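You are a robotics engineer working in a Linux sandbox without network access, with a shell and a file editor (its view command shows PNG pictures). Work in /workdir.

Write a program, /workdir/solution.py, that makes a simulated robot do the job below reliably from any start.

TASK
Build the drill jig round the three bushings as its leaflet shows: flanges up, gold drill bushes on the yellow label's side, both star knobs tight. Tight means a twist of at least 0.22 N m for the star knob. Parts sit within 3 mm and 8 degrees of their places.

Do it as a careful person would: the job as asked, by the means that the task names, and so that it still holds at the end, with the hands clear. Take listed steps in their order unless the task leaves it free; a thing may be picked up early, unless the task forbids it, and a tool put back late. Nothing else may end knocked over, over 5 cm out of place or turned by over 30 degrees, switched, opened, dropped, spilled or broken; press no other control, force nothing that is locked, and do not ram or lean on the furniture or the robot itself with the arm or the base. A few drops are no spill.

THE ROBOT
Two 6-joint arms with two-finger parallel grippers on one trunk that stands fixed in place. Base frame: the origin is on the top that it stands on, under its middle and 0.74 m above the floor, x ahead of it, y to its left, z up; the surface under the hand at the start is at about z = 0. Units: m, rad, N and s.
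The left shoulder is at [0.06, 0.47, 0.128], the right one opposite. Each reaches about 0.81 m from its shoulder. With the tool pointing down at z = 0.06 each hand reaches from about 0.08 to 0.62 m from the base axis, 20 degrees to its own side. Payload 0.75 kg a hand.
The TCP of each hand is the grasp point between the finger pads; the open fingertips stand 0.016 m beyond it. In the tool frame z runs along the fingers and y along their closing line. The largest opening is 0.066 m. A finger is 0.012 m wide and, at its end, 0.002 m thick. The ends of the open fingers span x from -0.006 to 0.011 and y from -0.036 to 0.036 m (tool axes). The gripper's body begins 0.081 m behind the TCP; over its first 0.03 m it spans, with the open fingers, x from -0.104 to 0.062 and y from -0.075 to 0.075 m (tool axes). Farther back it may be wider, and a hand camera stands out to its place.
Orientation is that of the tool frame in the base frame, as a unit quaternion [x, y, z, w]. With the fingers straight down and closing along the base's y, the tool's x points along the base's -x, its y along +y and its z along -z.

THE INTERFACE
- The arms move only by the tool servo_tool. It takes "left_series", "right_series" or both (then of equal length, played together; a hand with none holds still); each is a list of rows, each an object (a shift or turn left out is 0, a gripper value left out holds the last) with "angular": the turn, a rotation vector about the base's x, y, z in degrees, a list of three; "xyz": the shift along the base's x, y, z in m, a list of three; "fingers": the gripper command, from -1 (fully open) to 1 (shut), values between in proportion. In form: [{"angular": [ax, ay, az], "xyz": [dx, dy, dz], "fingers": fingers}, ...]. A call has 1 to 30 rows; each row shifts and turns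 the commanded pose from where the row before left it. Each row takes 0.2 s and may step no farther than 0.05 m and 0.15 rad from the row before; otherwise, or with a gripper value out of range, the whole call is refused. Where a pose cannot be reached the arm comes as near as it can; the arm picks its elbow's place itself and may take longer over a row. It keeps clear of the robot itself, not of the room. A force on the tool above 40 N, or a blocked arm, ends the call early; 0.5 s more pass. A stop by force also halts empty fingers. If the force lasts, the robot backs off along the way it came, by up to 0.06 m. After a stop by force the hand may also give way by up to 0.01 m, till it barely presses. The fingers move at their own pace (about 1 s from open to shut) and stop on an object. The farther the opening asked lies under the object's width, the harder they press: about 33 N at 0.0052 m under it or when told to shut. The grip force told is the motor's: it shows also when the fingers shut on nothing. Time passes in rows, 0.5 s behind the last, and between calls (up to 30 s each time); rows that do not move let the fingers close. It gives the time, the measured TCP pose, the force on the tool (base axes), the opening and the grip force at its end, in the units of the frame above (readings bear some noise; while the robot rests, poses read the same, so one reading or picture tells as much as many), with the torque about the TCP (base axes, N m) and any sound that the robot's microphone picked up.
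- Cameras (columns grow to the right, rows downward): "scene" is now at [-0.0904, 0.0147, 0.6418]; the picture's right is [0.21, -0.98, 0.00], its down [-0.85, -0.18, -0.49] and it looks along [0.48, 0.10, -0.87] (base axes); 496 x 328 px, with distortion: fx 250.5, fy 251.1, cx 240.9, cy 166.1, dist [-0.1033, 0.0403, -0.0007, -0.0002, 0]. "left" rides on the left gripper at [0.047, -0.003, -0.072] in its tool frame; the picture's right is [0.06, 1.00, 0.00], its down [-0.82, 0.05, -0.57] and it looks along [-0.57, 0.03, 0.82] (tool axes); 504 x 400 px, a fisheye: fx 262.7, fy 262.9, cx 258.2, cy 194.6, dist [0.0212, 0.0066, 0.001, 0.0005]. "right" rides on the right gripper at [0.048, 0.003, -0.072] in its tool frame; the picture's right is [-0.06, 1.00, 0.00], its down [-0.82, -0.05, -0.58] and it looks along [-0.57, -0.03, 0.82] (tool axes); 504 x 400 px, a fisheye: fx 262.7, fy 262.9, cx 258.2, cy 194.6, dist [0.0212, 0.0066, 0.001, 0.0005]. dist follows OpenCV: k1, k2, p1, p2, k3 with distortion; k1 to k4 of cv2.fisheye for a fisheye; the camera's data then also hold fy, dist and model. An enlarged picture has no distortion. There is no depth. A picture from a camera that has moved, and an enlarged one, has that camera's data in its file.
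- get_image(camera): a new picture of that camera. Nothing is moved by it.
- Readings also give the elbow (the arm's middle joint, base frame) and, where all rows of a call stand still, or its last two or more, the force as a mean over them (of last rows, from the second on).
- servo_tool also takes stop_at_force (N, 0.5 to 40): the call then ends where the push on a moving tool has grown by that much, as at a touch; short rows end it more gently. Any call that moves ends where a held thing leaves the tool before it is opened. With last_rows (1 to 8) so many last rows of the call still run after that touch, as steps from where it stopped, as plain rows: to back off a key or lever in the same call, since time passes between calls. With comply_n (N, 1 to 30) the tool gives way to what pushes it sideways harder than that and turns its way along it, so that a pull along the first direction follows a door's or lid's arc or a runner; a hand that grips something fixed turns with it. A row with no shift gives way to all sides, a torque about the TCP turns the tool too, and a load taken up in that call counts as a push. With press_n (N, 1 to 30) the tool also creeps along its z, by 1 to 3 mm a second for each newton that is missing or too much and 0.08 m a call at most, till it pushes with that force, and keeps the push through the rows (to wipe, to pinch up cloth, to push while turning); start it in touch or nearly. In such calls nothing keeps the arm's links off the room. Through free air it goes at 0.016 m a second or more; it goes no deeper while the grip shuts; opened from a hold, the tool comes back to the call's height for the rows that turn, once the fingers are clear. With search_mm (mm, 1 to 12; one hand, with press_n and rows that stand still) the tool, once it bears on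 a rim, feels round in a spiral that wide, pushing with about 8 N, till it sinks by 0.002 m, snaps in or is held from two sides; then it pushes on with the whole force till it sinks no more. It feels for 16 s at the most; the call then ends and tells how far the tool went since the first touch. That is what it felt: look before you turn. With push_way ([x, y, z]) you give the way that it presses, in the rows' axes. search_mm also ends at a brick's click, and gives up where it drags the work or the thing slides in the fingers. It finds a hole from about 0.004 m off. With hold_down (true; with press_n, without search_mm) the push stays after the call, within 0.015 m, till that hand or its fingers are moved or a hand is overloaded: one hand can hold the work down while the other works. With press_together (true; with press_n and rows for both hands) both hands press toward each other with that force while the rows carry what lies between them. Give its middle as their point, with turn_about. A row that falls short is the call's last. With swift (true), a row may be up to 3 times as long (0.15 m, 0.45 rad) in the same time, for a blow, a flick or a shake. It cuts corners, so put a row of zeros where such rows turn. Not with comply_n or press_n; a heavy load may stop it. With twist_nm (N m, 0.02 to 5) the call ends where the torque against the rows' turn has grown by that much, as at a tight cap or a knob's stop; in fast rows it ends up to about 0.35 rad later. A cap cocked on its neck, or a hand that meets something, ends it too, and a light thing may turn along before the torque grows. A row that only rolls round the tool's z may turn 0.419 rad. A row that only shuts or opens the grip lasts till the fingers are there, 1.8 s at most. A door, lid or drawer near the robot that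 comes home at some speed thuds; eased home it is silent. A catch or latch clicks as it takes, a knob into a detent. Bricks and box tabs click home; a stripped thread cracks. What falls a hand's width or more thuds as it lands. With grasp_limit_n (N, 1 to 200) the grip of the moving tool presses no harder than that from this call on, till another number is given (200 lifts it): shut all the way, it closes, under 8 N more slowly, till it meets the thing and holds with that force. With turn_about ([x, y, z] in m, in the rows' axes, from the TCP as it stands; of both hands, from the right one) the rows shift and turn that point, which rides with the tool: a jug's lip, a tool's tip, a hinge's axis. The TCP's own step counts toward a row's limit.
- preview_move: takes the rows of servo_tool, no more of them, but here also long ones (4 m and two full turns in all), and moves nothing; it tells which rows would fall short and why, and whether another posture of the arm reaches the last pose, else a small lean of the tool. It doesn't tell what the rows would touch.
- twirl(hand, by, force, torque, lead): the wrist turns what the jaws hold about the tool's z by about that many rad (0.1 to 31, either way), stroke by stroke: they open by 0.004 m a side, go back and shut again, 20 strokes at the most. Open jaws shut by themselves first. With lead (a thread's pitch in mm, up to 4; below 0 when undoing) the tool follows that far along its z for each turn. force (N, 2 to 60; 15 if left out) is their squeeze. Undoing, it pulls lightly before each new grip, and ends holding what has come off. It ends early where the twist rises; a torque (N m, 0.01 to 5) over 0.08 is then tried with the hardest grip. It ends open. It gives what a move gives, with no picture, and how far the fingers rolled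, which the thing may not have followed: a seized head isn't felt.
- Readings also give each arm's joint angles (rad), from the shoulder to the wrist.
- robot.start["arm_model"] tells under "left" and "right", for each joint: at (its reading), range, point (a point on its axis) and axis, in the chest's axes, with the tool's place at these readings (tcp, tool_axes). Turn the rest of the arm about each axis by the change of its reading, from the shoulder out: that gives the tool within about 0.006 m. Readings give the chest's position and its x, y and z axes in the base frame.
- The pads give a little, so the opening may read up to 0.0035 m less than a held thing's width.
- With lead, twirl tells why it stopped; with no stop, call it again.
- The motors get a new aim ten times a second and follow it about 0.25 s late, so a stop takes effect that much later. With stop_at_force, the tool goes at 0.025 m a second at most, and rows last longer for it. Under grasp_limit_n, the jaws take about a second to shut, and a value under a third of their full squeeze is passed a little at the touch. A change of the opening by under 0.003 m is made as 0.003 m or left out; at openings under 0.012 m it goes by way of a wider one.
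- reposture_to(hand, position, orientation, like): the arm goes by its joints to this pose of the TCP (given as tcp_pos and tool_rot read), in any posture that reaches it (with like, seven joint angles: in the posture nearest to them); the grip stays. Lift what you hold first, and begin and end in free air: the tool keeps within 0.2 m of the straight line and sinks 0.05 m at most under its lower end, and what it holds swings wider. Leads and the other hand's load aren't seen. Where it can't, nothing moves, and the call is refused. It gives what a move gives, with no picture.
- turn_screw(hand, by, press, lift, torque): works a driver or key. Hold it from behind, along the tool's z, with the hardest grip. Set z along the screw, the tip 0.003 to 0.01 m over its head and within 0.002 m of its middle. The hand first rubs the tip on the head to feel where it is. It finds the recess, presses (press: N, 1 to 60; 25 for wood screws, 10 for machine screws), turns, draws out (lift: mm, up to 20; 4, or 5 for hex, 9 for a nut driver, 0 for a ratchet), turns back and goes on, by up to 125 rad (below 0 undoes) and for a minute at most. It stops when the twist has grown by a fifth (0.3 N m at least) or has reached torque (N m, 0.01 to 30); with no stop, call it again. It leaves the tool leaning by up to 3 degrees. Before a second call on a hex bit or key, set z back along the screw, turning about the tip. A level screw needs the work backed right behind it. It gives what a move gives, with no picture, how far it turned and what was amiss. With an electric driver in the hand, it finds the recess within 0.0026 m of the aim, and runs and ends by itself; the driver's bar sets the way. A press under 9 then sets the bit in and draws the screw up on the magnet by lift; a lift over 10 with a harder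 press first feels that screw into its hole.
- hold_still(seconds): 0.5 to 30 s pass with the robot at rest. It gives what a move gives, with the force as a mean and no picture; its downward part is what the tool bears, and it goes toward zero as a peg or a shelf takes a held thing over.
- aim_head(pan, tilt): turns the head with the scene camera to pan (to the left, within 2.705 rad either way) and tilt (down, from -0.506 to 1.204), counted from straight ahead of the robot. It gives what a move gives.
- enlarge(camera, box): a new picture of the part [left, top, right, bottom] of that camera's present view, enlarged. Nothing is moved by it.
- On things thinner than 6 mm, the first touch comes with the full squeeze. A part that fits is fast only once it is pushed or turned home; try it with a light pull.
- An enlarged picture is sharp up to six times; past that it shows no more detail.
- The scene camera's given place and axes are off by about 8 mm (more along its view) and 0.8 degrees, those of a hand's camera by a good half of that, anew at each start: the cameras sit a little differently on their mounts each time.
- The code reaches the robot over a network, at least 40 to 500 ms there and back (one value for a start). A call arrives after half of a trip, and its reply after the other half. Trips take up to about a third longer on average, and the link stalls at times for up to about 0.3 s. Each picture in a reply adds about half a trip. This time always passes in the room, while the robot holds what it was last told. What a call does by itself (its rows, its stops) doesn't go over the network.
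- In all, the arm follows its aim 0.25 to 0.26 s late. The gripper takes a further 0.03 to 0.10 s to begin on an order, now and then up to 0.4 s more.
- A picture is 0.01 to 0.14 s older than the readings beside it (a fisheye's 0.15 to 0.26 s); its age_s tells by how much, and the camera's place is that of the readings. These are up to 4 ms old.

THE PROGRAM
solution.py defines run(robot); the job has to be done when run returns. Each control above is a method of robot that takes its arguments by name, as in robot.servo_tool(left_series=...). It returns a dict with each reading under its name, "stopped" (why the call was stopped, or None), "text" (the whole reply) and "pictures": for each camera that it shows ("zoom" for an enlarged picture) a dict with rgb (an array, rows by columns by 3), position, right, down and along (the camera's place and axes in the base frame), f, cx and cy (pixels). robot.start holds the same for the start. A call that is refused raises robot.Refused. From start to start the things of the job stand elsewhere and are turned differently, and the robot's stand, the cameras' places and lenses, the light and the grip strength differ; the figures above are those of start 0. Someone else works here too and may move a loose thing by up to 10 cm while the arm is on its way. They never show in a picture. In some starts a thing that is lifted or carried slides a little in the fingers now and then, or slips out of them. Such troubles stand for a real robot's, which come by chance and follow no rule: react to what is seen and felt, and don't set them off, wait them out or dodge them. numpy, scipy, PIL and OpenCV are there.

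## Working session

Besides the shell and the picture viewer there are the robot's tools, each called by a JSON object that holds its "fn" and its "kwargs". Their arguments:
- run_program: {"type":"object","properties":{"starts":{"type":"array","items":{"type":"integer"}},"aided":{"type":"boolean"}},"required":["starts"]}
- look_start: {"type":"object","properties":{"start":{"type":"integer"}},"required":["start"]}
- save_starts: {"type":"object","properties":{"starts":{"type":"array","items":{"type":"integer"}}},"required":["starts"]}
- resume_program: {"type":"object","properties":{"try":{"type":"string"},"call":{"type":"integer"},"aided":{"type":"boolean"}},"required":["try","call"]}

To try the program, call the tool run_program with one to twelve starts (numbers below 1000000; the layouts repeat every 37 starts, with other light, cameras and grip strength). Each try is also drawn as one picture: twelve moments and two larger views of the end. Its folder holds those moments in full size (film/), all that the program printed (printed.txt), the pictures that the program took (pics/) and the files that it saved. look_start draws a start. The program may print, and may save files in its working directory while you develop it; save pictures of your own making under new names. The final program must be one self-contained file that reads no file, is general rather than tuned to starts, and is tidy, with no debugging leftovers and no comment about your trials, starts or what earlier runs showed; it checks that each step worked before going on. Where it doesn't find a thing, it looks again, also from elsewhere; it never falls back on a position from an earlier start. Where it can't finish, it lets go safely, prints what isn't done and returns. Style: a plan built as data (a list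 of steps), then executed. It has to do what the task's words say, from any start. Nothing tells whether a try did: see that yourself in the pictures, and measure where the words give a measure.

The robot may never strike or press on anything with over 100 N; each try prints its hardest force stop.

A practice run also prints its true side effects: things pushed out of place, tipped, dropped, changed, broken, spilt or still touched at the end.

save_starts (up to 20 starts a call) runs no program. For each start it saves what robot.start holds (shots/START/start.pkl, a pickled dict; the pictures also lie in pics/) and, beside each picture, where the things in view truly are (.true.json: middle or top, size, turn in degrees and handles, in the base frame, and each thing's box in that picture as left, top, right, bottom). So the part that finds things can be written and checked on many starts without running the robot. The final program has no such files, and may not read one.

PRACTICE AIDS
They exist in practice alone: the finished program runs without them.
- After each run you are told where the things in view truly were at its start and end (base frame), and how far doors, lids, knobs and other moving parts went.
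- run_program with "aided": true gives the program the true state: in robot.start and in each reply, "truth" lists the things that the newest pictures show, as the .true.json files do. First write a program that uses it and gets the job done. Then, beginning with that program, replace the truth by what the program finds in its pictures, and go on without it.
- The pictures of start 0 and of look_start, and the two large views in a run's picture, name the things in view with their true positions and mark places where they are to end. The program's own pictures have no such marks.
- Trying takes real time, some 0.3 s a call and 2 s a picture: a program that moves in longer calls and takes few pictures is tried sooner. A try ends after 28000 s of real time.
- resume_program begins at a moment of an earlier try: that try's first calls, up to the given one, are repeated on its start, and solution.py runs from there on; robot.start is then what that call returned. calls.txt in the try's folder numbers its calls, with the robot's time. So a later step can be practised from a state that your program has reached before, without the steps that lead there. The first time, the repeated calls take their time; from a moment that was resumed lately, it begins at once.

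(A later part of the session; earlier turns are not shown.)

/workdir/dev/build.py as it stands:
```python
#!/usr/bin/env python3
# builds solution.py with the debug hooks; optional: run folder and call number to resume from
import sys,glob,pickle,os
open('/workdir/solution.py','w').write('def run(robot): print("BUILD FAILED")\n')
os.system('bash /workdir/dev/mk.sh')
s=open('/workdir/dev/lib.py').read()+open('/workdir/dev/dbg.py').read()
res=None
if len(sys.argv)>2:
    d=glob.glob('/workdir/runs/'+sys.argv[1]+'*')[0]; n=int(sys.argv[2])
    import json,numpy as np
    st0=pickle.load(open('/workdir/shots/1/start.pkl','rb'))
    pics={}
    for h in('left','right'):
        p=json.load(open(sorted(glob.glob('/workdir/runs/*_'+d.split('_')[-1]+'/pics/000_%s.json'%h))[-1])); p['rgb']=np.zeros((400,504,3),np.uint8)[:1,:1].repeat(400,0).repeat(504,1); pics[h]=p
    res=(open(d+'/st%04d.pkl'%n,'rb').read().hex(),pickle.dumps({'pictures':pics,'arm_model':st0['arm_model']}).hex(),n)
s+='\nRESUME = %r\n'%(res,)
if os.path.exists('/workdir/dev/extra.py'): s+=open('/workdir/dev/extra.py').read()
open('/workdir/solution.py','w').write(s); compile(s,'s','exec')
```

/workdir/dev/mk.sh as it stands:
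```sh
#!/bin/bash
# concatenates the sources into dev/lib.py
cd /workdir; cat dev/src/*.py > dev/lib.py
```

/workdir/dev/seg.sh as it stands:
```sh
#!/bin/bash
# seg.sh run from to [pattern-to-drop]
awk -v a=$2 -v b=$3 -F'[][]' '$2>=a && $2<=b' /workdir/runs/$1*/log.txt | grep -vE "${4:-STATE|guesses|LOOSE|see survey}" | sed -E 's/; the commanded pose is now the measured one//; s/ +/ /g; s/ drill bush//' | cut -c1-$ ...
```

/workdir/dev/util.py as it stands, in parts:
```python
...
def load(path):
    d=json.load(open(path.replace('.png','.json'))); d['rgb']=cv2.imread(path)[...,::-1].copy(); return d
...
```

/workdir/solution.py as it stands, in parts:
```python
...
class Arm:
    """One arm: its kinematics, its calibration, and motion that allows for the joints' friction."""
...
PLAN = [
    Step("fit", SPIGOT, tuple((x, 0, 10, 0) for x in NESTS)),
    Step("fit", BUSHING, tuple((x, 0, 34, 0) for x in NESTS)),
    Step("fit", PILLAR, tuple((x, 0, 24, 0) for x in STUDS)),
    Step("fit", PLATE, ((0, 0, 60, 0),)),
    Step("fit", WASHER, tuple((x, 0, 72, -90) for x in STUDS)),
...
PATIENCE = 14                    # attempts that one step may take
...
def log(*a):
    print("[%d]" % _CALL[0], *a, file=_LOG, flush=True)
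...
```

```bash
cd /workdir/dev; cat a.txt; ./seg.sh 036_start11 560 600 "STATE|LOOSE|see|spread" | cut -c1-220
```

```text
   0 1 [  80. -159.] 112s no star knob can be reached
Traceback (most recent call last):
  File "/workdir/dev/p2.py", line 23, in <module>
    s=[1,4,5,6,8,11,12,13,14,17][k%10]; r=trial(s,kind,pitch,rng)
                                          ~~~~~^^^^^^^^^^^^^^^^^^
  File "/workdir/dev/p2.py", line 19, in trial
    return (spot[:2]*1e3).round(),dry(j)
                                  ~~~^^^
  File "/workdir/dev/p1.py", line 25, in dry
    while j.next_step() and len(out)<45: getattr(j,j.next_step().skill)(j.next_step())
                                         ~~~~~~~~~~~~~~~~~~~~~~~~~~~~~~^^^^^^^^^^^^^^^
  File "/workdir/dev/lib.py", line 1894, in fit
    self.pick(move)
    ~~~~~~~~~^^^^^^
  File "/workdir/dev/p1.py", line 17, in pick
    j.loose.remove(m.thing); m.arm.held=m.thing; m.arm.q=m.arm.solve(m.grip); j.m=m
                                                         ~~~~~~~~~~~^^^^^^^^
  File "/workdir/dev/lib.py", line 900, in solve
    true = self.unchain(self.eased(T))
                        ~~~~~~~~~~^^^
  File "/workdir/dev/lib.py", line 891, in eased
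    pivot = (T @ self.hold if self.held else T)[:3, 3]
             ~~^~~~~~~~~~~
ValueError: matmul: Input operand 1 does not have enough dimensions (has 0, gufunc core with signature (n?,k),(k,m?)->(n?,m?) requires 1)
Traceback (most recent call last):
  File "/workdir/dev/p2.py", line 23, in <module>
    s=[1,4,5,6,8,11,12,13,14,17][k%10]; r=trial(s,kind,pitch,rng)
                                          ~~~~~^^^^^^^^^^^^^^^^^^
  File "/workdir/dev/p2.py", line 19, in trial
    return (spot[:2]*1e3).round(),dry(j)
                                  ~~~^^^
  File "/workdir/dev/p1.py", line 25, in dry
    while j.next_step() and len(out)<45: getattr(j,j.next_step().skill)(j.next_step())
                                         ~~~~~~~~~~~~~~~~~~~~~~~~~~~~~~^^^^^^^^^^^^^^^
  File "/workdir/dev/lib.py", line 1894, in fit
    self.pick(move)
    ~~~~~~~~~^^^^^^
  File "/workdir/dev/p1.py", line 17, in pick
    j.loose.remove(m.thing); m.arm.held=m.thing; m.arm.q=m.arm.solve(m.grip); j.m=m
                                                         ~~~~~~~~~~~^^^^^^^^
  File "/workdir/dev/lib.py", line 900, in solve
    true = self.unchain(self.eased(T))
                        ~~~~~~~~~~^^^
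  File "/workdir/dev/lib.py", line 891, in eased
    pivot = (T @ self.hold if self.held else T)[:3, 3]
             ~~^~~~~~~~~~~
ValueError: matmul: Input operand 1 does not have enough dimensions (has 0, gufunc core with signature (n?,k),(k,m?)->(n?,m?) requires 1)
Traceback (most recent call last):
  File "/workdir/dev/p2.py", line 23, in <module>
    s=[1,4,5,6,8,11,12,13,14,17][k%10]; r=trial(s,kind,pitch,rng)
                                          ~~~~~^^^^^^^^^^^^^^^^^^
  File "/workdir/dev/p2.py", line 19, in trial
    return (spot[:2]*1e3).round(),dry(j)
                                  ~~~^^^
  File "/workdir/dev/p1.py", line 25, in dry
    while j.next_step() and len(out)<45: getattr(j,j.next_step().skill)(j.next_step())
                                         ~~~~~~~~~~~~~~~~~~~~~~~~~~~~~~^^^^^^^^^^^^^^^
  File "/workdir/dev/lib.py", line 1894, in fit
    self.pick(move)
    ~~~~~~~~~^^^^^^
  File "/workdir/dev/p1.py", line 17, in pick
    j.loose.remove(m.thing); m.arm.held=m.thing; m.arm.q=m.arm.solve(m.grip); j.m=m
                                                         ~~~~~~~~~~~^^^^^^^^
  File "/workdir/dev/lib.py", line 900, in solve
    true = self.unchain(self.eased(T))
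                        ~~~~~~~~~~^^^
  File "/workdir/dev/lib.py", line 891, in eased
    pivot = (T @ self.hold if self.held else T)[:3, 3]
             ~~^~~~~~~~~~~
ValueError: matmul: Input operand 1 does not have enough dimensions (has 0, gufunc core with signature (n?,k),(k,m?)->(n?,m?) requires 1)
[567] TIGHTEN
[569] FOLLOW n 14 dq [-775.42 -468.48 220.5 -0.77 245.89 527.54] err [ 3.69 -1.69 -7.52 -0.34 -1.45 0.72] way [-1. -1. 1. 1. 1. 1.] bias [ 1.01 -1.13 4.06 0.72 -3.21 -2.4
[570] FOLLOW n 17 dq [ 813.95 980.23 -1028.76 -3.79 40.09 -1025.2 ] err [ 2.53 5.15 -9.7 -18.4 7.09 -3.35] way [ 1. 1. -1. -1. 1. -1.] bias [ 7.81 5.45 0.41 -4.13 -4.44 9
[572] SEAT star knob 0.74 [0.28 0.04 7.94] 0.1
[573] FOLLOW n 9 dq [ -5.15 -24.44 223.53 18.4 -201.62 3121.64] err [-16.42 -11.78 20.62 39.92 -25.47 -12.42] way [-1. 1. 1. 1. -1. 1.] bias [ 9.9 9.71 -7.63 -19.37 1.43 
[573] move z 116.8 err [ 1.23 -0.19 0.26] [-2.19 1.14 0.34] F [ 1. -2. 2.]
[575] twist 4.19 roll 2.03 Tz 0.01 w 35.8 at [113.91 -0.05 114.8 ] tilt [-0.94 -0.1 ] yaw -58.7 F [ 2. -5. 11.]
[577] FOLLOW n 5 dq [ 2.97 5.75 -14.51 -6.26 22.7 4208.98] err [ 3.26 25.74 -6.94 5.45 3.79 -0.8 ] way [ 1. 1. 1. -1. -1. 1.] bias [ -4.52 -0.64 10.48 6.97 -20.93 -4.31] 
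[577] move z 116.0 err [ -2. -1.98 -11.63] [ 0.8 1.05 -0.22] F [ 5. -5. 2.]
[579] twist 4.19 roll 1.99 Tz 0.06 w 33.6 at [114.43 -1.36 102.9 ] tilt [ 1.86 -0.13] yaw -57.4 F [ 7. -9. 5.]
[581] FOLLOW n 5 dq [ -12.53 -24.95 -0.86 28.17 4.73 4196.51] err [ -5.34 -23.13 1.9 6.76 -1.42 0.05] way [-1. 1. 1. 1. -1. 1.] bias [ -1.57 22.63 4.2 11.9 -17.51 -5.04] 
[581] move z 115.2 err [ 1.21 0.94 11.74] [-1.25 -0.52 0.32] F [ 1. -1. 2.]
[583] twist 4.19 roll 1.95 Tz 0.07 w 35.8 at [113.21 1.03 123.68] tilt [ 0.29 -1.39] yaw -55.4 F [ 1. -5. 11.]
[585] FOLLOW n 5 dq [ -8.13 16.41 -8.94 24.9 7.07 4199.81] err [-0.92 26.08 -2.2 2.63 0.73 -9.27] way [-1. 1. 1. 1. -1. 1.] bias [ -6.4 1.73 5.92 18.01 -18.79 -4.99] aim-
[585] move z 114.4 err [ -0.12 0.14 -13.23] [ 0.99 1.01 -0.47] F [ 5. -5. 1.]
[587] twist 4.19 roll 1.93 Tz 0.07 w 33.3 at [113.19 1.53 99.54] tilt [2.21 0.25] yaw -54.5 F [ 4. -7. 4.]
[589] FOLLOW n 5 dq [ -13.31 -26.53 0.47 31.65 2.39 4194.33] err [ 1.71 -28.1 2.53 -1.37 0.12 8.79] way [-1. 1. 1. 1. -1. 1.] bias [ -7.23 25.3 3.94 20.39 -18.14 -13.37] 
[589] move z 113.5 err [-0.7 -0.1 14.18] [-1.08 -0.97 0.4 ] F [ 0. -1. 3.]
[591] twist 4.19 roll 1.89 Tz 0.05 w 35.8 at [113.78 0.36 124.35] tilt [ 0.86 -1.68] yaw -51.9 F [ 2. -4. 11.]
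[593] FOLLOW n 5 dq [ -14.63 14.67 0.3 35.88 -1.18 4188.07] err [ 0.01 25.92 8.44 -2.97 -7.79 -0.65] way [-1. 1. 1. 1. -1. 1.] bias [ -5.68 -0.09 6.23 19.15 -18.03 -5.43]
[593] move z 112.7 err [ -0.08 1.07 -16.31] [ 1.28 0.83 -0.05] F [ 4. -5. 1.]
[595] twist 4.19 roll 1.86 Tz 0.05 w 33.0 at [113.01 2.56 95.31] tilt [2.26 0.54] yaw -50.5 F [ 3. -7. 2.]
[597] FOLLOW n 5 dq [ -10.82 -30.22 -1.58 30.3 -1.65 4199.86] err [ -1.47 -26.06 -3.63 1.76 2.37 4.1 ] way [-1. 1. 1. 1. -1. 1.] bias [ -5.67 23.33 13.85 16.47 -25.07 -6.
[597] move z 111.9 err [ 0.67 -0.09 14.97] [-1.27 -0.9 0.32] F [ 1. -1. 3.]
[599] twist 4.19 roll 1.83 Tz 0.03 w 35.8 at [114.55 0.87 123.36] tilt [ 0.85 -1.6 ] yaw -48.6 F [-0. -1. 7.]
```

```bash
cd /workdir/dev; pkill -f p2.py; python3 - <<'E'
import pickle,glob,numpy as np
np.set_printoptions(precision=0,suppress=True,linewidth=200)
for f in sorted(glob.glob('/workdir/runs/035_start11/st*.pkl'))[:24]:
    s=pickle.load(open(f,'rb')); print(f[-8:-4],*[(a['bias']*1e3,a['aim'] is None) for a in s['arms']])
E
grep -E "REFUSED|reposture" /workdir/runs/035_start11/log.txt /workdir/runs/035_start11/calls.txt | cut -c1-220 | head -20; grep -h REFUSED /workdir/runs/03[0-5]*/log.txt | cut -c1-200 | sed -E 's/^\[[0-9]+\]//' | sort | uniq -c | head
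```

```text
0038 (array([ -1., -11.,   8.,   1.,  -9.,  -3.]), False) (array([ 0., -1.,  6., -0., -6.,  0.]), False)
0062 (array([ -1., -11.,   8.,   1.,  -9.,  -3.]), False) (array([ 2., -6., 10., -4., -9.,  0.]), False)
0087 (array([ -1., -11.,   8.,   1.,  -9.,  -3.]), False) (array([ 2., -9., 13.,  1., -8., -5.]), False)
0111 (array([ -1., -11.,   8.,   1.,  -9.,  -3.]), False) (array([ 1., -6., 11.,  4., -8., -0.]), False)
0135 (array([  2., -10.,  15.,  -1., -11.,  -2.]), False) (array([  2., -10.,   9.,   2.,  -7.,   1.]), False)
0158 (array([  2.,  -9.,  14.,  -0., -12.,   3.]), False) (array([  2., -10.,   9.,   2.,  -7.,   1.]), False)
0182 (array([ 3., -5., -3., -1.,  3., -2.]), False) (array([  2., -10.,   9.,   2.,  -7.,   1.]), False)
0209 (array([  9., -10.,  13.,  -2.,  -8.,   5.]), False) (array([-0., -5., 12.,  4., -9.,  4.]), False)
0234 (array([  6.,  -9.,  15.,  -3., -12.,   3.]), False) (array([ -0., -10.,   7.,   0.,  -7.,  -2.]), False)
0264 (array([ 9., -8.,  3., -5., -4.,  6.]), False) (array([ -3.,  -1.,   8.,   4., -10.,  -2.]), False)
0283 (array([ -3.,  -5., -11.,  25., -22., -30.]), False) (array([-1., -6.,  3.,  0., -6., -2.]), False)
0309 (array([ 8.,  3.,  2., -1., -5., -3.]), False) (array([-2., -4.,  6.,  1., -5., -3.]), False)
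0347 (array([ 8.,  3.,  2., -1., -5., -3.]), False) (array([ 0., -6., 12.,  1., -9.,  1.]), False)
0381 (array([ 8.,  3.,  2., -1., -5., -3.]), False) (array([ 1., -6., 10., -2., -8., -2.]), False)
0406 (array([  3.,  -1.,  12., -11., -25.,   5.]), False) (array([-0., -6.,  4., -2., -7., -0.]), False)
0422 (array([ -1.,  19., -18.,  -7.,   8.,  -3.]), False) (array([-0., -6.,  4., -2., -7., -0.]), False)
0447 (array([ 7.,  7., -3., -4., -2.,  5.]), False) (array([-1., -4.,  8., -2., -7.,  1.]), False)
0471 (array([ 7.,  7., -3., -4., -2.,  5.]), False) (array([ 1., -6., 12.,  2., -9.,  2.]), False)
0488 (array([ 7.,  7., -3., -4., -2.,  5.]), False) (array([ -0.,  -9.,  11.,   0., -11.,  -2.]), False)
0514 (array([  1.,  -7.,  22.,  -6., -30.,   1.]), False) (array([ 3., -9.,  8., -3., -9.,  4.]), False)
0567 (array([ 8.,  5.,  0., -4., -4.,  9.]), False) (array([ 1., -1.,  4.,  1., -3., -2.]), False)
0609 (array([10., 11., -6.,  3.,  5., 10.]), False) (array([ 0., -2.,  3.,  1., -2., -0.]), False)
0670 (array([13., 10.,  5., -7.,  0., 14.]), False) (array([ 25.,  -8.,  -0., -12.,  -2.,  19.]), False)
0738 (array([  6.,  -0.,  11., -13., -12.,  11.]), False) (array([ 2., -3., 10.,  0., -6.,  2.]), False)
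/workdir/runs/035_start11/calls.txt:4 4.2 s reposture_to
/workdir/runs/035_start11/calls.txt:6 7.2 s reposture_to
/workdir/runs/035_start11/calls.txt:249 461.9 s reposture_to
/workdir/runs/035_start11/calls.txt:326 626.1 s reposture_to
/workdir/runs/035_start11/calls.txt:556 1067.5 s reposture_to
```

```bash
cd /workdir/dev; ./seg.sh 035_start11 234 290 "STATE|LOOSE|see |guesses|hold" | cut -c1-160
```

```text
[234] SEAT pillar 0.89 [0.31 0.14 0.73] -0.0
[234] PICK t=431 right pillar at [ 78. -35. 18.] pitch 0 lean -0.25 yaw -180 -> [ 332. -165. 24.] cost 0.98 open 38
[235] spread 50.0 -> 49.9 0.0
[238] move z 93.8 err [0.23 1.8 1.42] [0.05 0.01 0.05] F [-0. 1. 2.]
[239] examined pillar [ 77. -34. 21.] 0 0.60 -> 0.81
[240] spread 38.0 -> 38.1 0.1
[241] move z 62.5 err [0.25 0.45 0.7 ] [0.34 0.19 0.14] F [1. 1. 2.]
[242] move z 38.3 err [-0.62 1.24 0.4 ] [0.16 0.22 0.1 ] F [1. 0. 2.]
[243] spread 0.0 -> 21.1 25.0
[244] move z 63.3 err [-0.35 -1.02 -1.53] [ 0. -0.06 0.01] F [ 1. -0. -4.]
[245] servo_tool STOP: stopped in row 4 (right hand): the held thing left the tool []
[245] TROUBLE the right arm was stopped in row 4 (right hand): the held thing left the tool
[245] q [1.41 0.31 1.48 0.23 1.39 1.39] wanted [ 0.84 0.38 1.3 -0. 1.71 0.09] err [-253.36 126.67 -24.52 -5.33 -3.45 -768.04]
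[246] spread 66.0 -> 65.9 0.0
[248] spread 66.0 -> 65.6 0.1
[262] examined pillar [80. -4. 13.] 90 0.49 -> 0.89
[263] examined gold [ 191. -114. 22.] 90 0.49 -> 0.82
[264] examined pillar [346. -75. 32.] 90 0.31 -> 0.27
[264] PICK t=489 left pillar at [80. -4. 13.] pitch 90 lean -0.46 yaw -82 -> [120. 40. 0.] cost 8.30 open 31
[265] spread 50.0 -> 49.9 0.0
[268] move z 71.1 err [-0.64 -0.89 0.04] [-0.39 0.07 -0.51] F [ 1. -1. 2.]
[269] examined pillar [80. -9. 15.] 90 0.89 -> 0.71
[270] spread 31.0 -> 31.0 0.0
[271] move z 44.9 err [-1. 1.04 -1.1 ] [ 0.1 0.36 -0.11] F [-1. 4. 2.]
[272] move z 24.7 err [-0.61 0.37 -0.1 ] [-0.02 0.14 -0.54] F [-1. 4. 2.]
[273] spread 0.0 -> 21.1 24.7
[274] move z 49.5 err [0.03 0.01 1.09] [-0.18 -0.09 -0.08] F [-0. 1. -4.]
[274] SETDOWN
[278] move z 53.1 err [-5.03 -2.29 -3.15] [ 0.37 0.72 -0.81] F [-1. -2. 1.]
[279] move z 40.1 err [ 0.29 -0.46 -0.63] [ 0.17 0.3 -0.2 ] F [ 1. -1. 2.]
[280] move z 31.1 err [ 0.46 -1.51 4.6 ] [-0.61 0.03 0.06] F [-1. 1. 7.]
[280] release at [ 21.65 259.77 2.6 ] tilt [0.59 0.14] yaw -133.8 F [-1. 1. 7.]
[281] spread 33.1 -> 33.0 0.0
[282] move z 51.3 err [0.7 0.12 3.12] [-0.44 -0.27 0.23] F [ 0. 1. -4.]
[283] PICK t=538 right pillar at [120. 38. 18.] pitch 0 lean 0.00 yaw -60 -> [ 332. -165. 24.] cost 0.55 open 38
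[284] spread 50.0 -> 49.6 0.0
[288] move z 97.0 err [-0.12 0.33 0.97] [-0. -0.25 0.32] F [-0. 1. 2.]
[289] examined pillar [119. 42. 20.] 0 0.89 -> 0.83
[290] spread 38.0 -> 37.8 0.0
```

```bash
cd /workdir/dev; cat > extra.py <<'E'

_f2 = Arm.follow
def follow(self, path, free=True):
    b = self.bias.copy(); q0 = self.q.copy()
    _f2(self, path, free)
    log("      FOLLOW n", len(path), "q", path[-1], "err", ((self.q - path[-1]) * 1e3).round(), "bias", (b * 1e3).round())
Arm.follow = follow
_p2 = Arm.play
def play(self, rows, **o):
    r = _p2(self, rows, **o)
    log("   TEXT", len(rows), [l for l in self.reply["text"].split("\n") if l and not l.startswith(("clock", "left_", "right_", "chest", "head pan"))])
    return r
Arm.play = play
del PLAN[3:]; PATIENCE = 1
E
python3 build.py 035_start11 264; tail -1 /workdir/solution.py
```

```text
del PLAN[3:]; PATIENCE = 1
```

{"fn": "resume_program", "kwargs": {"try": "035_start11", "call": 264}}

```text
start 11: the program ran to its end; ended at 550 s after 24 calls; force stops 0; side effects: none; picture: runs/037_start11/film.png
truly, at the start (base frame, m): jig base middle [0.366, -0.055, 0.045], turned 74.0 degrees; locating spigot middle [0.101, -0.326, 0.022], turned -3.0 degrees; undrilled bushing middle [0.371, 0.191, 0.013], turned -157.0 degrees; gold drill bush middle [0.212, -0.22, 0.011], turned 65.0 degrees; black drill bush middle [0.137, -0.034, 0.011], turned 33.0 degrees; locating spigot middle [0.556, -0.331, 0.022], turned -132.0 degrees; undrilled bushing middle [0.166, 0.283, 0.013], turned 34.0 degrees; gold drill bush middle [0.187, -0.186, 0.011], turned -30.0 degrees; black drill bush middle [0.243, 0.027, 0.011], turned 37.0 degrees; locating spigot middle [0.061, -0.252, 0.022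], turned 178.0 degrees; undrilled bushing middle [0.269, 0.294, 0.013], turned 113.0 degrees; gold drill bush middle [0.194, -0.112, 0.019], turned 16.0 degrees; black drill bush middle [0.219, -0.432, 0.011], turned 9.0 degrees; bush plate middle [0.204, -0.01, 0.006], turned -94.0 degrees; spacer pillar middle [0.283, 0.202, 0.018], turned 167.0 degrees; slotted washer middle [0.155, 0.35, 0.005], turned -16.0 degrees
truly, at the end (base frame, m): jig base middle [0.366, -0.055, 0.045], turned 74.0 degrees; undrilled bushing middle [0.367, -0.055, 0.047], turned 142.0 degrees; gold drill bush middle [0.212, -0.22, 0.011], turned 65.0 degrees; black drill bush middle [0.137, -0.034, 0.011], turned 33.0 degrees; locating spigot middle [0.366, -0.055, 0.032], turned -88.0 degrees; undrilled bushing middle [0.384, 0.004, 0.047], turned 33.0 degrees; gold drill bush middle [0.187, -0.186, 0.011], turned -30.0 degrees; black drill bush middle [0.243, 0.027, 0.011], turned 37.0 degrees; locating spigot middle [0.349, -0.115, 0.032], turned 147.0 degrees; undrilled bushing middle [0.349, -0.115, 0.047], turned -132.0 degrees; gold drill bush middle [0.194, -0.112, 0.019], turned 16.0 degrees; black drill bush middle [0.219, -0.432, 0.011], turned 9.0 degrees; bush plate middle [0.204, -0.01, 0.006], turned -94.0 degrees; spacer pillar middle [0.398, 0.055, 0.042], turned 124.0 degrees; slotted washer middle [0.155, 0.35, 0.005], turned -16.0 degrees; spacer pillar middle [0.12, 0.043, 0.018], turned -100.0 degrees
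Not done: fit pillar (1 of 2).
fitted 7 tight 0 real 37 s
```

```bash
cd /workdir/dev; W=330 ./seg.sh 037_start11 264 286 "STATE|LOOSE|see|spread|move z|TEXT [0-9]+ \[('stop[^']*',? ?)*\]"
```

```text
[264] PICK t=0 left pillar at [80. -4. 13.] pitch 90 lean -0.46 yaw -82 -> [120. 40. 0.] cost 8.30 open 31
[265] TEXT 1 ["left joints allow a turn about the tool's z of: [2.967, -2.967]"]
[266] TEXT 24 ["right joints allow a turn about the tool's z of: [2.967, -3.142]"]
[266] FOLLOW n 16 q [ 0.08 -0.28 1.77 -0.02 1.65 0.1 ] err [ 6. -7. -7. -6. 6. 3.] bias [ -3. -1. 8. 4. -10. -2.]
[267] TEXT 27 ["left joints allow a turn about the tool's z of: [5.411, -0.524]"]
[267] FOLLOW n 27 q [1.24 0.09 1.9 0.67 0.9 2.44] err [-14. 11. 3. 23. -11. -37.] bias [ 9. -8. 3. -5. -4. 6.]
[268] TEXT 6 ["left joints allow a turn about the tool's z of: [5.236, -0.698]"]
[268] FOLLOW n 5 q [1.24 0.2 2. 0.8 0.74 2.24] err [ -2. 2. 2. 16. -2. -26.] bias [ -3. 2. 6. 15. -14. -20.]
[269] examined pillar [80. -9. 15.] 90 0.89 -> 0.75
[270] TEXT 1 ["left joints allow a turn about the tool's z of: [5.236, -0.698]"]
[271] TEXT 5 ["left joints allow a turn about the tool's z of: [5.236, -0.873]"]
[271] FOLLOW n 4 q [1.29 0.3 1.97 0.85 0.67 2.22] err [ 0. 2. 2. 6. 5. -3.] bias [ -5. 3. 7. 25. -15. -36.]
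[272] TEXT 5 ["left joints allow a turn about the tool's z of: [5.236, -0.873]"]
[272] FOLLOW n 5 q [1.32 0.36 1.95 0.9 0.62 2.18] err [ 0. 3. -3. 2. 7. 1.] bias [ -5. 4. 8. 27. -12. -38.]
[273] TEXT 1 ["left joints allow a turn about the tool's z of: [5.236, -0.873]"]
[274] TEXT 6 ["left joints allow a turn about the tool's z of: [5.236, -0.698]"]
[274] FOLLOW n 5 q [1.32 0.31 1.93 0.83 0.67 2.27] err [ 0. -3. 1. -2. -0. 1.] bias [ -5. 5. 7. 28. -9. -37.]
[274] SETDOWN
[275] TEXT 30 ["left joints allow a turn about the tool's z of: [5.061, -0.873]"]
[276] TEXT 12 ["left joints allow a turn about the tool's z of: [4.887, -1.047]"]
[276] FOLLOW n 31 q [ 1.7 -0.1 2.32 -1.65 0.53 1.96] err [ 1. -8. -18. 7. 2. 0.] bias [ -4. 3. 7. 27. -9. -37.]
[277] hold [ 1.82 0.14 14.59] axis [-50.36 1.09] 
[278] TEXT 7 ["left joints allow a turn about the tool's z of: [5.585, -0.349]"]
[278] FOLLOW n 6 q [ 1.71 0.2 2.42 -2.18 0.68 2.6 ] err [ 3. 6. -6. -7. -17. 11.] bias [ -3. -3. -8. 33. -8. -37.]
[279] TEXT 3 ["left joints allow a turn about the tool's z of: [5.585, -0.349]"]
[279] FOLLOW n 2 q [ 1.71 0.25 2.42 -2.23 0.71 2.66] err [-2. 1. -3. -4. -9. -0.] bias [ -1. 1. -12. 28. -20. -29.]
[280] TEXT 4 ["left joints allow a turn about the tool's z of: [5.76, -0.349]"]
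[280] FOLLOW n 3 q [ 1.71 0.28 2.42 -2.26 0.73 2.7 ] err [ 2. -8. -3. 1. 1. -3.] bias [ -2. 2. -14. 26. -25. -29.]
[280] release at [ 20.72 260.69 2.39] tilt [0.54 0.23] yaw -133.9 F [-1. 0. 8.]
[281] TEXT 1 ["left joints allow a turn about the tool's z of: [5.76, -0.349]"]
[282] TEXT 6 ["left joints allow a turn about the tool's z of: [5.585, -0.349]"]
[282] FOLLOW n 5 q [ 1.71 0.21 2.42 -2.2 0.69 2.62] err [ 0. -5. 2. -2. 2. 5.] bias [ -2. 2. -14. 26. -25. -29.]
[283] TEXT 3 ["left joints allow a turn about the tool's z of: [5.585, -0.349]"]
[283] FOLLOW n 3 q [ 1.71 0.17 2.42 -2.16 0.67 2.58] err [ 2. -4. 3. 2. 6. -2.] bias [ -2. -1. -13. 24. -23. -26.]
[284] TEXT 1 ["left joints allow a turn about the tool's z of: [5.585, -0.349]"]
[285] TEXT 5 ["left joints allow a turn about the tool's z of: [5.061, -1.047]"]
[285] FOLLOW n 5 q [ 1.71 -0.09 2.34 -1.73 0.55 2.04] err [ -0. -6. 6. 15. 7. -15.] bias [ -1. -3. -11. 25. -20. -27.]
[286] TEXT 1 ["left joints allow a turn about the tool's z of: [5.061, -1.047]"]
```

```bash
cd /workdir/dev; ls; cat extra.py; wc -l src/*; ls /workdir/runs | tail -20
```

```text
a.txt
a1.py
a2.py
a3.py
a4.py
b.txt
base0.py
build.py
cache_1.pkl
cache_11.pkl
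cache_12.pkl
cache_13.pkl
cache_14.pkl
cache_17.pkl
cache_4.pkl
cache_5.pkl
cache_6.pkl
cache_8.pkl
d1.py
dbg.py
e.py
ed.py
extra.py
extra_plate.py
extra_plate2.py
f1.py
f2.py
g1.py
g2.py
g3.py
g4.py
k1.py
k2.py
k3.py
k4.py
k5.py
k6.py
k7.py
k8.py
k9.py
kin0.py
l1.py
l2.py
lg.sh
lib.py
m1.py
m2.py
mk.sh
mos.py
p1.py
p2.py
poses005.pkl
prof.py
s1.py
s2.py
s3.py
s4.py
seg.sh
sm.sh
src
t1.py
util.py
v1.py
v2.py
vis0.py
w1.py
w2.py

_f2 = Arm.follow
def follow(self, path, free=True):
    b = self.bias.copy(); q0 = self.q.copy()
    _f2(self, path, free)
    log("      FOLLOW n", len(path), "q", path[-1], "err", ((self.q - path[-1]) * 1e3).round(), "bias", (b * 1e3).round())
Arm.follow = follow
_p2 = Arm.play
def play(self, rows, **o):
    r = _p2(self, rows, **o)
    log("   TEXT", len(rows), [l for l in self.reply["text"].split("\n") if l and not l.startswith(("clock", "left_", "right_", "chest", "head pan"))])
    return r
Arm.play = play
del PLAN[3:]; PATIENCE = 1
   81 src/10_geometry.py
  216 src/20_shapes.py
  125 src/25_parts.py
  186 src/30_vision.py
  195 src/35_survey.py
  299 src/40_arm.py
   67 src/45_calibration.py
  212 src/50_planner.py
  649 src/60_job.py
 2030 total
030_start4
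030_start6
030_start8
031_start8
032_start8
033_start0
033_start12
033_start3
033_start7
033_start8
033_start9
034_start12
035_start11
035_start12
035_start17
035_start3
035_start8
035_start9
036_start11
037_start11
```

```bash
cd /workdir/dev; cat src/40_arm*
```

```text
# ---------------------------------------------------------------- the arms

class Trouble(Exception):
    """A step did not work; the state is safe, and the step may be tried afresh."""


def about_y(angle):
    c, s = np.cos(angle), np.sin(angle)
    return np.array([[c, 0, s], [0, 1, 0], [-s, 0, c]])


def about_z(angle):
    c, s = np.cos(angle), np.sin(angle)
    return np.array([[c, -s, 0], [s, c, 0], [0, 0, 1]])


def pointing(yaw, lean=0.0):
    """Tool axes: fingers down, camera looking towards yaw; lean swings the fingertips that way."""
    return about_z(yaw) @ about_y(np.pi - lean)


class Arm:
    """One arm: its kinematics, its calibration, and motion that allows for the joints' friction."""
    JOINTS = [0, 1, 3, 4, 5, 6]
    # The spread of the calibrated errors: six joint offsets and the sag of three joints.
    ERROR_SPREAD = np.array([0.02, 0.02, 0.02, 0.04, 0.04, 0.04, 0.01, 0.01, 0.01])

    def __init__(self, robot, side):
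        self.robot, self.side = robot, side
        start = robot.start
        model = start["arm_model"][side]
        points, at = np.array(model["point"]), np.array(model["at"])[self.JOINTS]
        self.limits = np.array(model["range"])[self.JOINTS]
        self.sign = np.sign(model["axis"][0][2])
        self.shoulder = points[1] + np.round(start["chest position"], 3)
        self.upper = (about_z(self.sign * at[0]) @ about_y(at[1])).T @ (points[3] - points[1])
        self.fore, self.hand = norm(points[5] - points[3]), norm(model["tcp"] - points[5])
        self.lens = Picture(start["pictures"][side])
        self.errors = np.zeros(len(self.ERROR_SPREAD))
        self.aim, self.way, self.bias, self.doubt = None, np.zeros(6), np.zeros(6), 3.0
        self.held, self.hold = None, None
        self.shunned = []   # tool poses that have led to trouble
        self.wall = 0.59    # how far aside there is known to be room
        self.take(start)
        self.mount = inverse(self.chain(self.q)) @ self.lens.told

    def links(self, q):
        """The elbow's place and the tool's pose for joint angles q."""
        R = about_z(self.sign * q[0]) @ about_y(q[1])
        elbow = self.shoulder + R @ self.upper
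        R = R @ about_y(q[2])
        wrist = elbow + self.fore * R[:, 2]
        R = R @ about_z(self.sign * q[3]) @ about_y(q[4]) @ about_z(self.sign * q[5])
        return elbow, pose(wrist + self.hand * R[:, 2], R)

    def chain(self, q):
        return self.links(q)[1]

    def unchain(self, T):
        """The joint angles (elbow up, wrist bent down) that give the pose T, or None."""
        x, y, z = T[:3, 3] - self.hand * T[:3, 2] - self.shoulder
        span, upper = norm([x, y, z]), norm(self.upper)
        if not abs(upper - self.fore) < span < upper + self.fore:
            return None
        slope = np.arctan2(np.hypot(x, y), z)
        first = slope - np.arccos((span ** 2 + upper ** 2 - self.fore ** 2) / (2 * span * upper))
        second = slope + np.arccos((span ** 2 + self.fore ** 2 - upper ** 2) / (2 * span * self.fore))
        bearing, lift = np.arctan2(y, x), first - np.arctan2(self.upper[0], self.upper[2])
        W = (about_z(bearing) @ about_y(second)).T @ T[:3, :3]
        return np.array([self.sign * bearing, lift, second - lift, self.sign * np.arctan2(W[1, 2], W[0, 2]),
                         np.arccos(np.clip(W[2, 2], -1, 1)), self.sign * np.arctan2(W[2, 1], -W[2, 0])])

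    def bends(self, q, errors):
        """How far the true joint angles lie from the read ones."""
        levers = np.sin([q[1] + 0.2, q[1] + q[2], q[1] + q[2] + q[4]])
        loads = np.array([[0.7, 0.4, 0.1], [0, 0.8, 0.2], [0, 0, 1]]) @ levers * errors[6:9]
        return errors[:6] + [0, loads[0], loads[1], 0, loads[2], 0]

    def tool(self, q=None, errors=None):
        """The tool's true pose."""
        q, errors = self.q if q is None else q, self.errors if errors is None else errors
        return self.chain(q + self.bends(q, errors))

    def eased(self, T):
        """The pose T or, where the elbow would be nearly straight, that pose leaned about the held thing's foot."""
        pivot = (T @ self.hold if self.held else T)[:3, 3]
        wrist, home = T[:3, 3] - self.hand * T[:3, 2] - pivot, self.shoulder - pivot
        span = 0.995 * (norm(self.upper) + self.fore)
        cosines = np.array([wrist @ home, (wrist @ wrist + home @ home - span ** 2) / 2]) / norm(wrist) / norm(home)
        excess = max(np.subtract(*np.arccos(np.clip(cosines, -1, 1))), 0)
        return pose(pivot, excess * unit(np.cross(wrist, home))) @ pose(-pivot) @ T

    def solve(self, T):
        """The joint readings at which the tool truly has the pose T, eased if need be; None if it is out of reach."""
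        true = self.unchain(self.eased(T))
        if true is None or true[2] < 0.28:
            return None
        return true - self.bends(true - self.bends(true, self.errors), self.errors)

    def take(self, reply):
        """Takes in a reply's readings; the tool's and elbow's places refine the rounded angles."""
        self.reply = reply
        told = np.array(reply[self.side + "_joint angles"])[self.JOINTS]
        T = pose(reply[self.side + "_tcp_pos"], Rotation.from_quat(reply[self.side + "_tool_rot"]).as_matrix())

        def misfit(q):
            elbow, tool = self.links(q)
            return np.r_[difference(tool, T) / ([1e-4] * 3 + [8e-4] * 3),
                         (elbow - reply[self.side + "_elbow"]) / 3e-4, (q - told) / 8e-4]

        self.q = told - np.linalg.lstsq(slopes(misfit, told), misfit(told), rcond=None)[0]
        self.width = reply[self.side + "_width"]

    def aim_for(self, q, way):
        """The command that brings the joints to q, moving each its way, against weight and friction."""
        reach = norm((self.chain(q)[:3, 3] - self.shoulder)[:2])
        droop = np.array([0, 0.062 * reach - 0.0015, 0.002, 0, 0.005, 0])
        friction = np.array([0.0027, 0.011 + 0.021 * reach, 0.004, 0.0023, 0.0015, 0.0032])
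        return q - droop + friction * way - self.bias

    def anchor(self):
        """Makes the commanded pose known, by commanding the one at which the arm rests."""
        self.aim, self.way = self.aim_for(self.q, 0), np.zeros(6)
        T = self.chain(self.aim)
        try:
            self.take(self.robot.reposture_to(hand=self.side, position=T[:3, 3].tolist(),
                                              orientation=Rotation.from_matrix(T[:3, :3]).as_quat().tolist(),
                                              like=np.insert(self.aim, 2, 0).tolist()))
        except self.robot.Refused:
            pass

    def rows(self, path):
        """Rows for servo_tool that lead the joints along the path, after taking up their slack."""
        if self.aim is None:
            self.anchor()
        aims, previous = [], self.q
        for q in path:
            way = np.where(np.abs(q - previous) > 3e-4, np.sign(q - previous), self.way)
            if not aims and len(path) > 1 and (way != self.way).any():
                aims.append(self.aim_for(previous, 0.8 * way))
            aims.append(self.aim_for(q, way))
            self.way, previous = way, q
        rows = []
        for aim in aims:
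            change = difference(self.chain(aim), self.chain(self.aim))
            only_rolls = np.abs(aim - self.aim)[:5].max() < 1e-9
            if only_rolls:
                change[3:] = self.chain(aim)[:3, 2] * self.sign * (aim - self.aim)[5]
            pieces = int(max(norm(change[:3]) / 0.049, norm(change[3:]) / (0.4 if only_rolls else 0.148))) + 1
            rows += [{"xyz": list(change[:3] / pieces), "angular": list(np.degrees(change[3:]) / pieces)}] * pieces
            self.aim = aim
        return rows

    def play(self, rows, **options):
        """Sends one call's rows and tells whether they ran to their end."""
        self.take(self.robot.servo_tool(**{self.side + "_series": rows}, **options))
        if self.reply["stopped"] or "out of reach" in self.reply["text"]:
            self.aim = None
            return False
        return True

    def send(self, rows):
        for first in range(0, len(rows), 30):
            if not self.play(rows[first:first + 30]):
                raise Trouble(f"the {self.side} arm was {self.reply['stopped'] or 'at the end of its reach'}")

    def follow(self, path, free=True):
        """Moves along a path of joint angles. In free air, the arm learns from where it comes to rest."""
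        self.doubt += 0.1 + 2 * norm(path[-1] - self.q)
        self.send(self.rows(path))
        if not free:
            return
        error = difference(self.tool(), self.tool(path[-1]))
        if norm(error[:3]) > 0.03 or norm(error[3:]) > 0.1:
            self.aim, self.bias, self.doubt = None, np.zeros(6), 3.0
            raise Trouble(f"the {self.side} arm did not arrive")
        self.doubt /= 1 + self.doubt
        self.bias += self.doubt * np.clip(self.q - path[-1], -0.03, 0.03)

    def press(self, force, **options):
        """Presses straight down with the force."""
        self.aim = None
        self.play([{}] * 4, press_n=force, push_way=[0, 0, -1], **options)

    @property
    def roll(self):
        """How far the hand is turned on its wrist, clockwise as seen from behind."""
        return self.sign * self.q[5]

    def twist(self, angle, step=0.148, **options):
        """Turns the hand clockwise on its wrist, and tells whether it went all the way."""
        if self.aim is None:
            self.anchor()
        count = int(abs(angle) / step) + 1
        row = {"angular": list(np.degrees(self.chain(self.aim)[:3, 2] * angle / count))}
        self.aim[5], self.way[5] = self.aim[5] + self.sign * angle, np.sign(self.sign * angle)
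        return self.play([row] * count, **options)

    def torque(self):
        """The clockwise twist that the hand exerts when it points down."""
        return self.reply[self.side + "_ft_torque"][2]

    def postures(self, poses):
        path = [self.solve(T) for T in poses]
        if any(q is None for q in path):
            raise Trouble("a pose lies out of reach")
        return path

    def straight(self, T, step=0.03, start=None):
        """Joint angles along the straight way to T, easing to a stop."""
        start = self.tool() if start is None else start
        change = difference(T, start)
        count = int(max(norm(change[:3]) / step, norm(change[3:]) / 0.12)) + 1
        parts = np.linspace(0, 1, count + 1)[1:]
        if norm(change[:3]) / count > 0.006 or norm(change[3:]) / count > 0.04:
            parts = np.r_[parts[:-1], 1 - 0.4 / count, 1 - 0.1 / count, 1]
        return self.postures(nudged(start, part * change) for part in parts)

    def swing(self, start, end):
        """Joint angles along a smooth arc between two postures that does not dip under its lower end."""
        first, last = self.tool(start), self.tool(end)
        count = int(max(norm(last[:3, 3] - first[:3, 3]) / 0.03, np.abs(end - start).max() / 0.1)) + 3
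        path = []
        for part in (1 - np.cos(np.linspace(0, np.pi, count + 1)[1:])) / 2:
            q = start + part * (end - start)
            T = self.tool(q)
            raised = self.solve(shifted(T, UP * max(min(first[2, 3], last[2, 3]) - T[2, 3], 0)))
            path.append(q if raised is None else raised)
        return path

    def rise(self, height):
        """Joint angles along the way straight up, if the arm can go there."""
        T = shifted(self.tool(), UP * height)
        return self.straight(T) if height > 0.004 and self.solve(T) is not None else [self.q]

    def wind_back(self, T):
        """Rolls the open hand round just over the pose T, and lowers it there."""
        over = shifted(T, UP * max(self.tool()[2, 3] - T[2, 3], 0.006))
        end = self.solve(over)
        self.follow([np.r_[end[:5], self.q[5]], end] + self.straight(T, 0.012, over))

    def move(self, T, step=0.03, free=True):
        self.follow(self.straight(T, step), free)

    def wall_gap(self, q):
        elbow, tool = self.links(q)
        return self.wall - max(abs(elbow[1]) + 0.04, np.abs(moved(tool, HAND_CORNERS)[:, 1]).max())

    def foot_gap(self, q):
        points = moved(self.chain(q), KEEP_OFF[:, :3]) - self.shoulder * [1, 1, 0]
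        points[:, 2] = np.maximum(points[:, 2] - 0.044, 0)
        return (norm(points) - KEEP_OFF[:, 3]).min()

    def strain(self, T):
        """How ill the pose T suits the arm; infinite where it is out of reach."""
        q = self.solve(T)
        if q is None:
            return np.inf
        margin = (np.minimum(q - self.limits[:, 0], self.limits[:, 1] - q) - [0.1, 0.1, 0.2, 0.2, 0.08, 0.15]).min()
        if margin < 0 or q[4] < 0.25 or self.wall_gap(q) < 0.015:
            return np.inf
        lean, foot = norm(difference(self.tool(q), T)[3:]), self.foot_gap(q)
        shunned = sum(norm(difference(T, other) / ([0.015] * 3 + [0.4] * 3)) < 1 for other in self.shunned)
        if lean > 0.12 or foot < 0 or shunned > 1:
            return np.inf
        shortfalls = np.maximum([0.75 - q[2], 0.45 - q[4], 0.2 - margin, 0.025 - foot], 0)
        return shortfalls @ [6, 6, 2, 100] + 30 * lean + 1.5 * shunned

    @contextlib.contextmanager
    def trying(self, T):
        """Shuns the pose T from now on if the work done there leads to trouble."""
        self.shunned.append(T)
        yield
        self.shunned.pop()

    def spread(self, width):
        """Sets the fingers' opening; 0 shuts them with their full squeeze."""
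        self.send([{"fingers": float(np.clip(1 - 2 * width / OPENING, -1, 1))}])

    def fingers(self):
        width = round(self.width / MM, 1)
        return fingers(width, width)

    def look(self, points=None):
        """A picture from the hand's camera, enlarged round the points if there are any."""
        if points is None:
            reply = self.robot.get_image(camera=self.side)
        else:
            self.lens.T = self.tool() @ self.mount
            pixels = self.lens.pixels(points)
            middle = np.clip((pixels.min(0) + pixels.max(0)) / 2, 45, self.lens.size - 45)
            half = np.clip(np.ptp(pixels, axis=0).max() / 2, 42, 170)
            corners = np.clip([middle - half, middle + half], 0, self.lens.size)
            reply = self.robot.enlarge(camera=self.side, box=[int(v) for v in corners.ravel()])
        picture = Picture(reply["pictures"][self.side if points is None else "zoom"])
        picture.T, picture.blockers = self.tool() @ self.mount, [(self.fingers(), self.tool())]
        return picture
```

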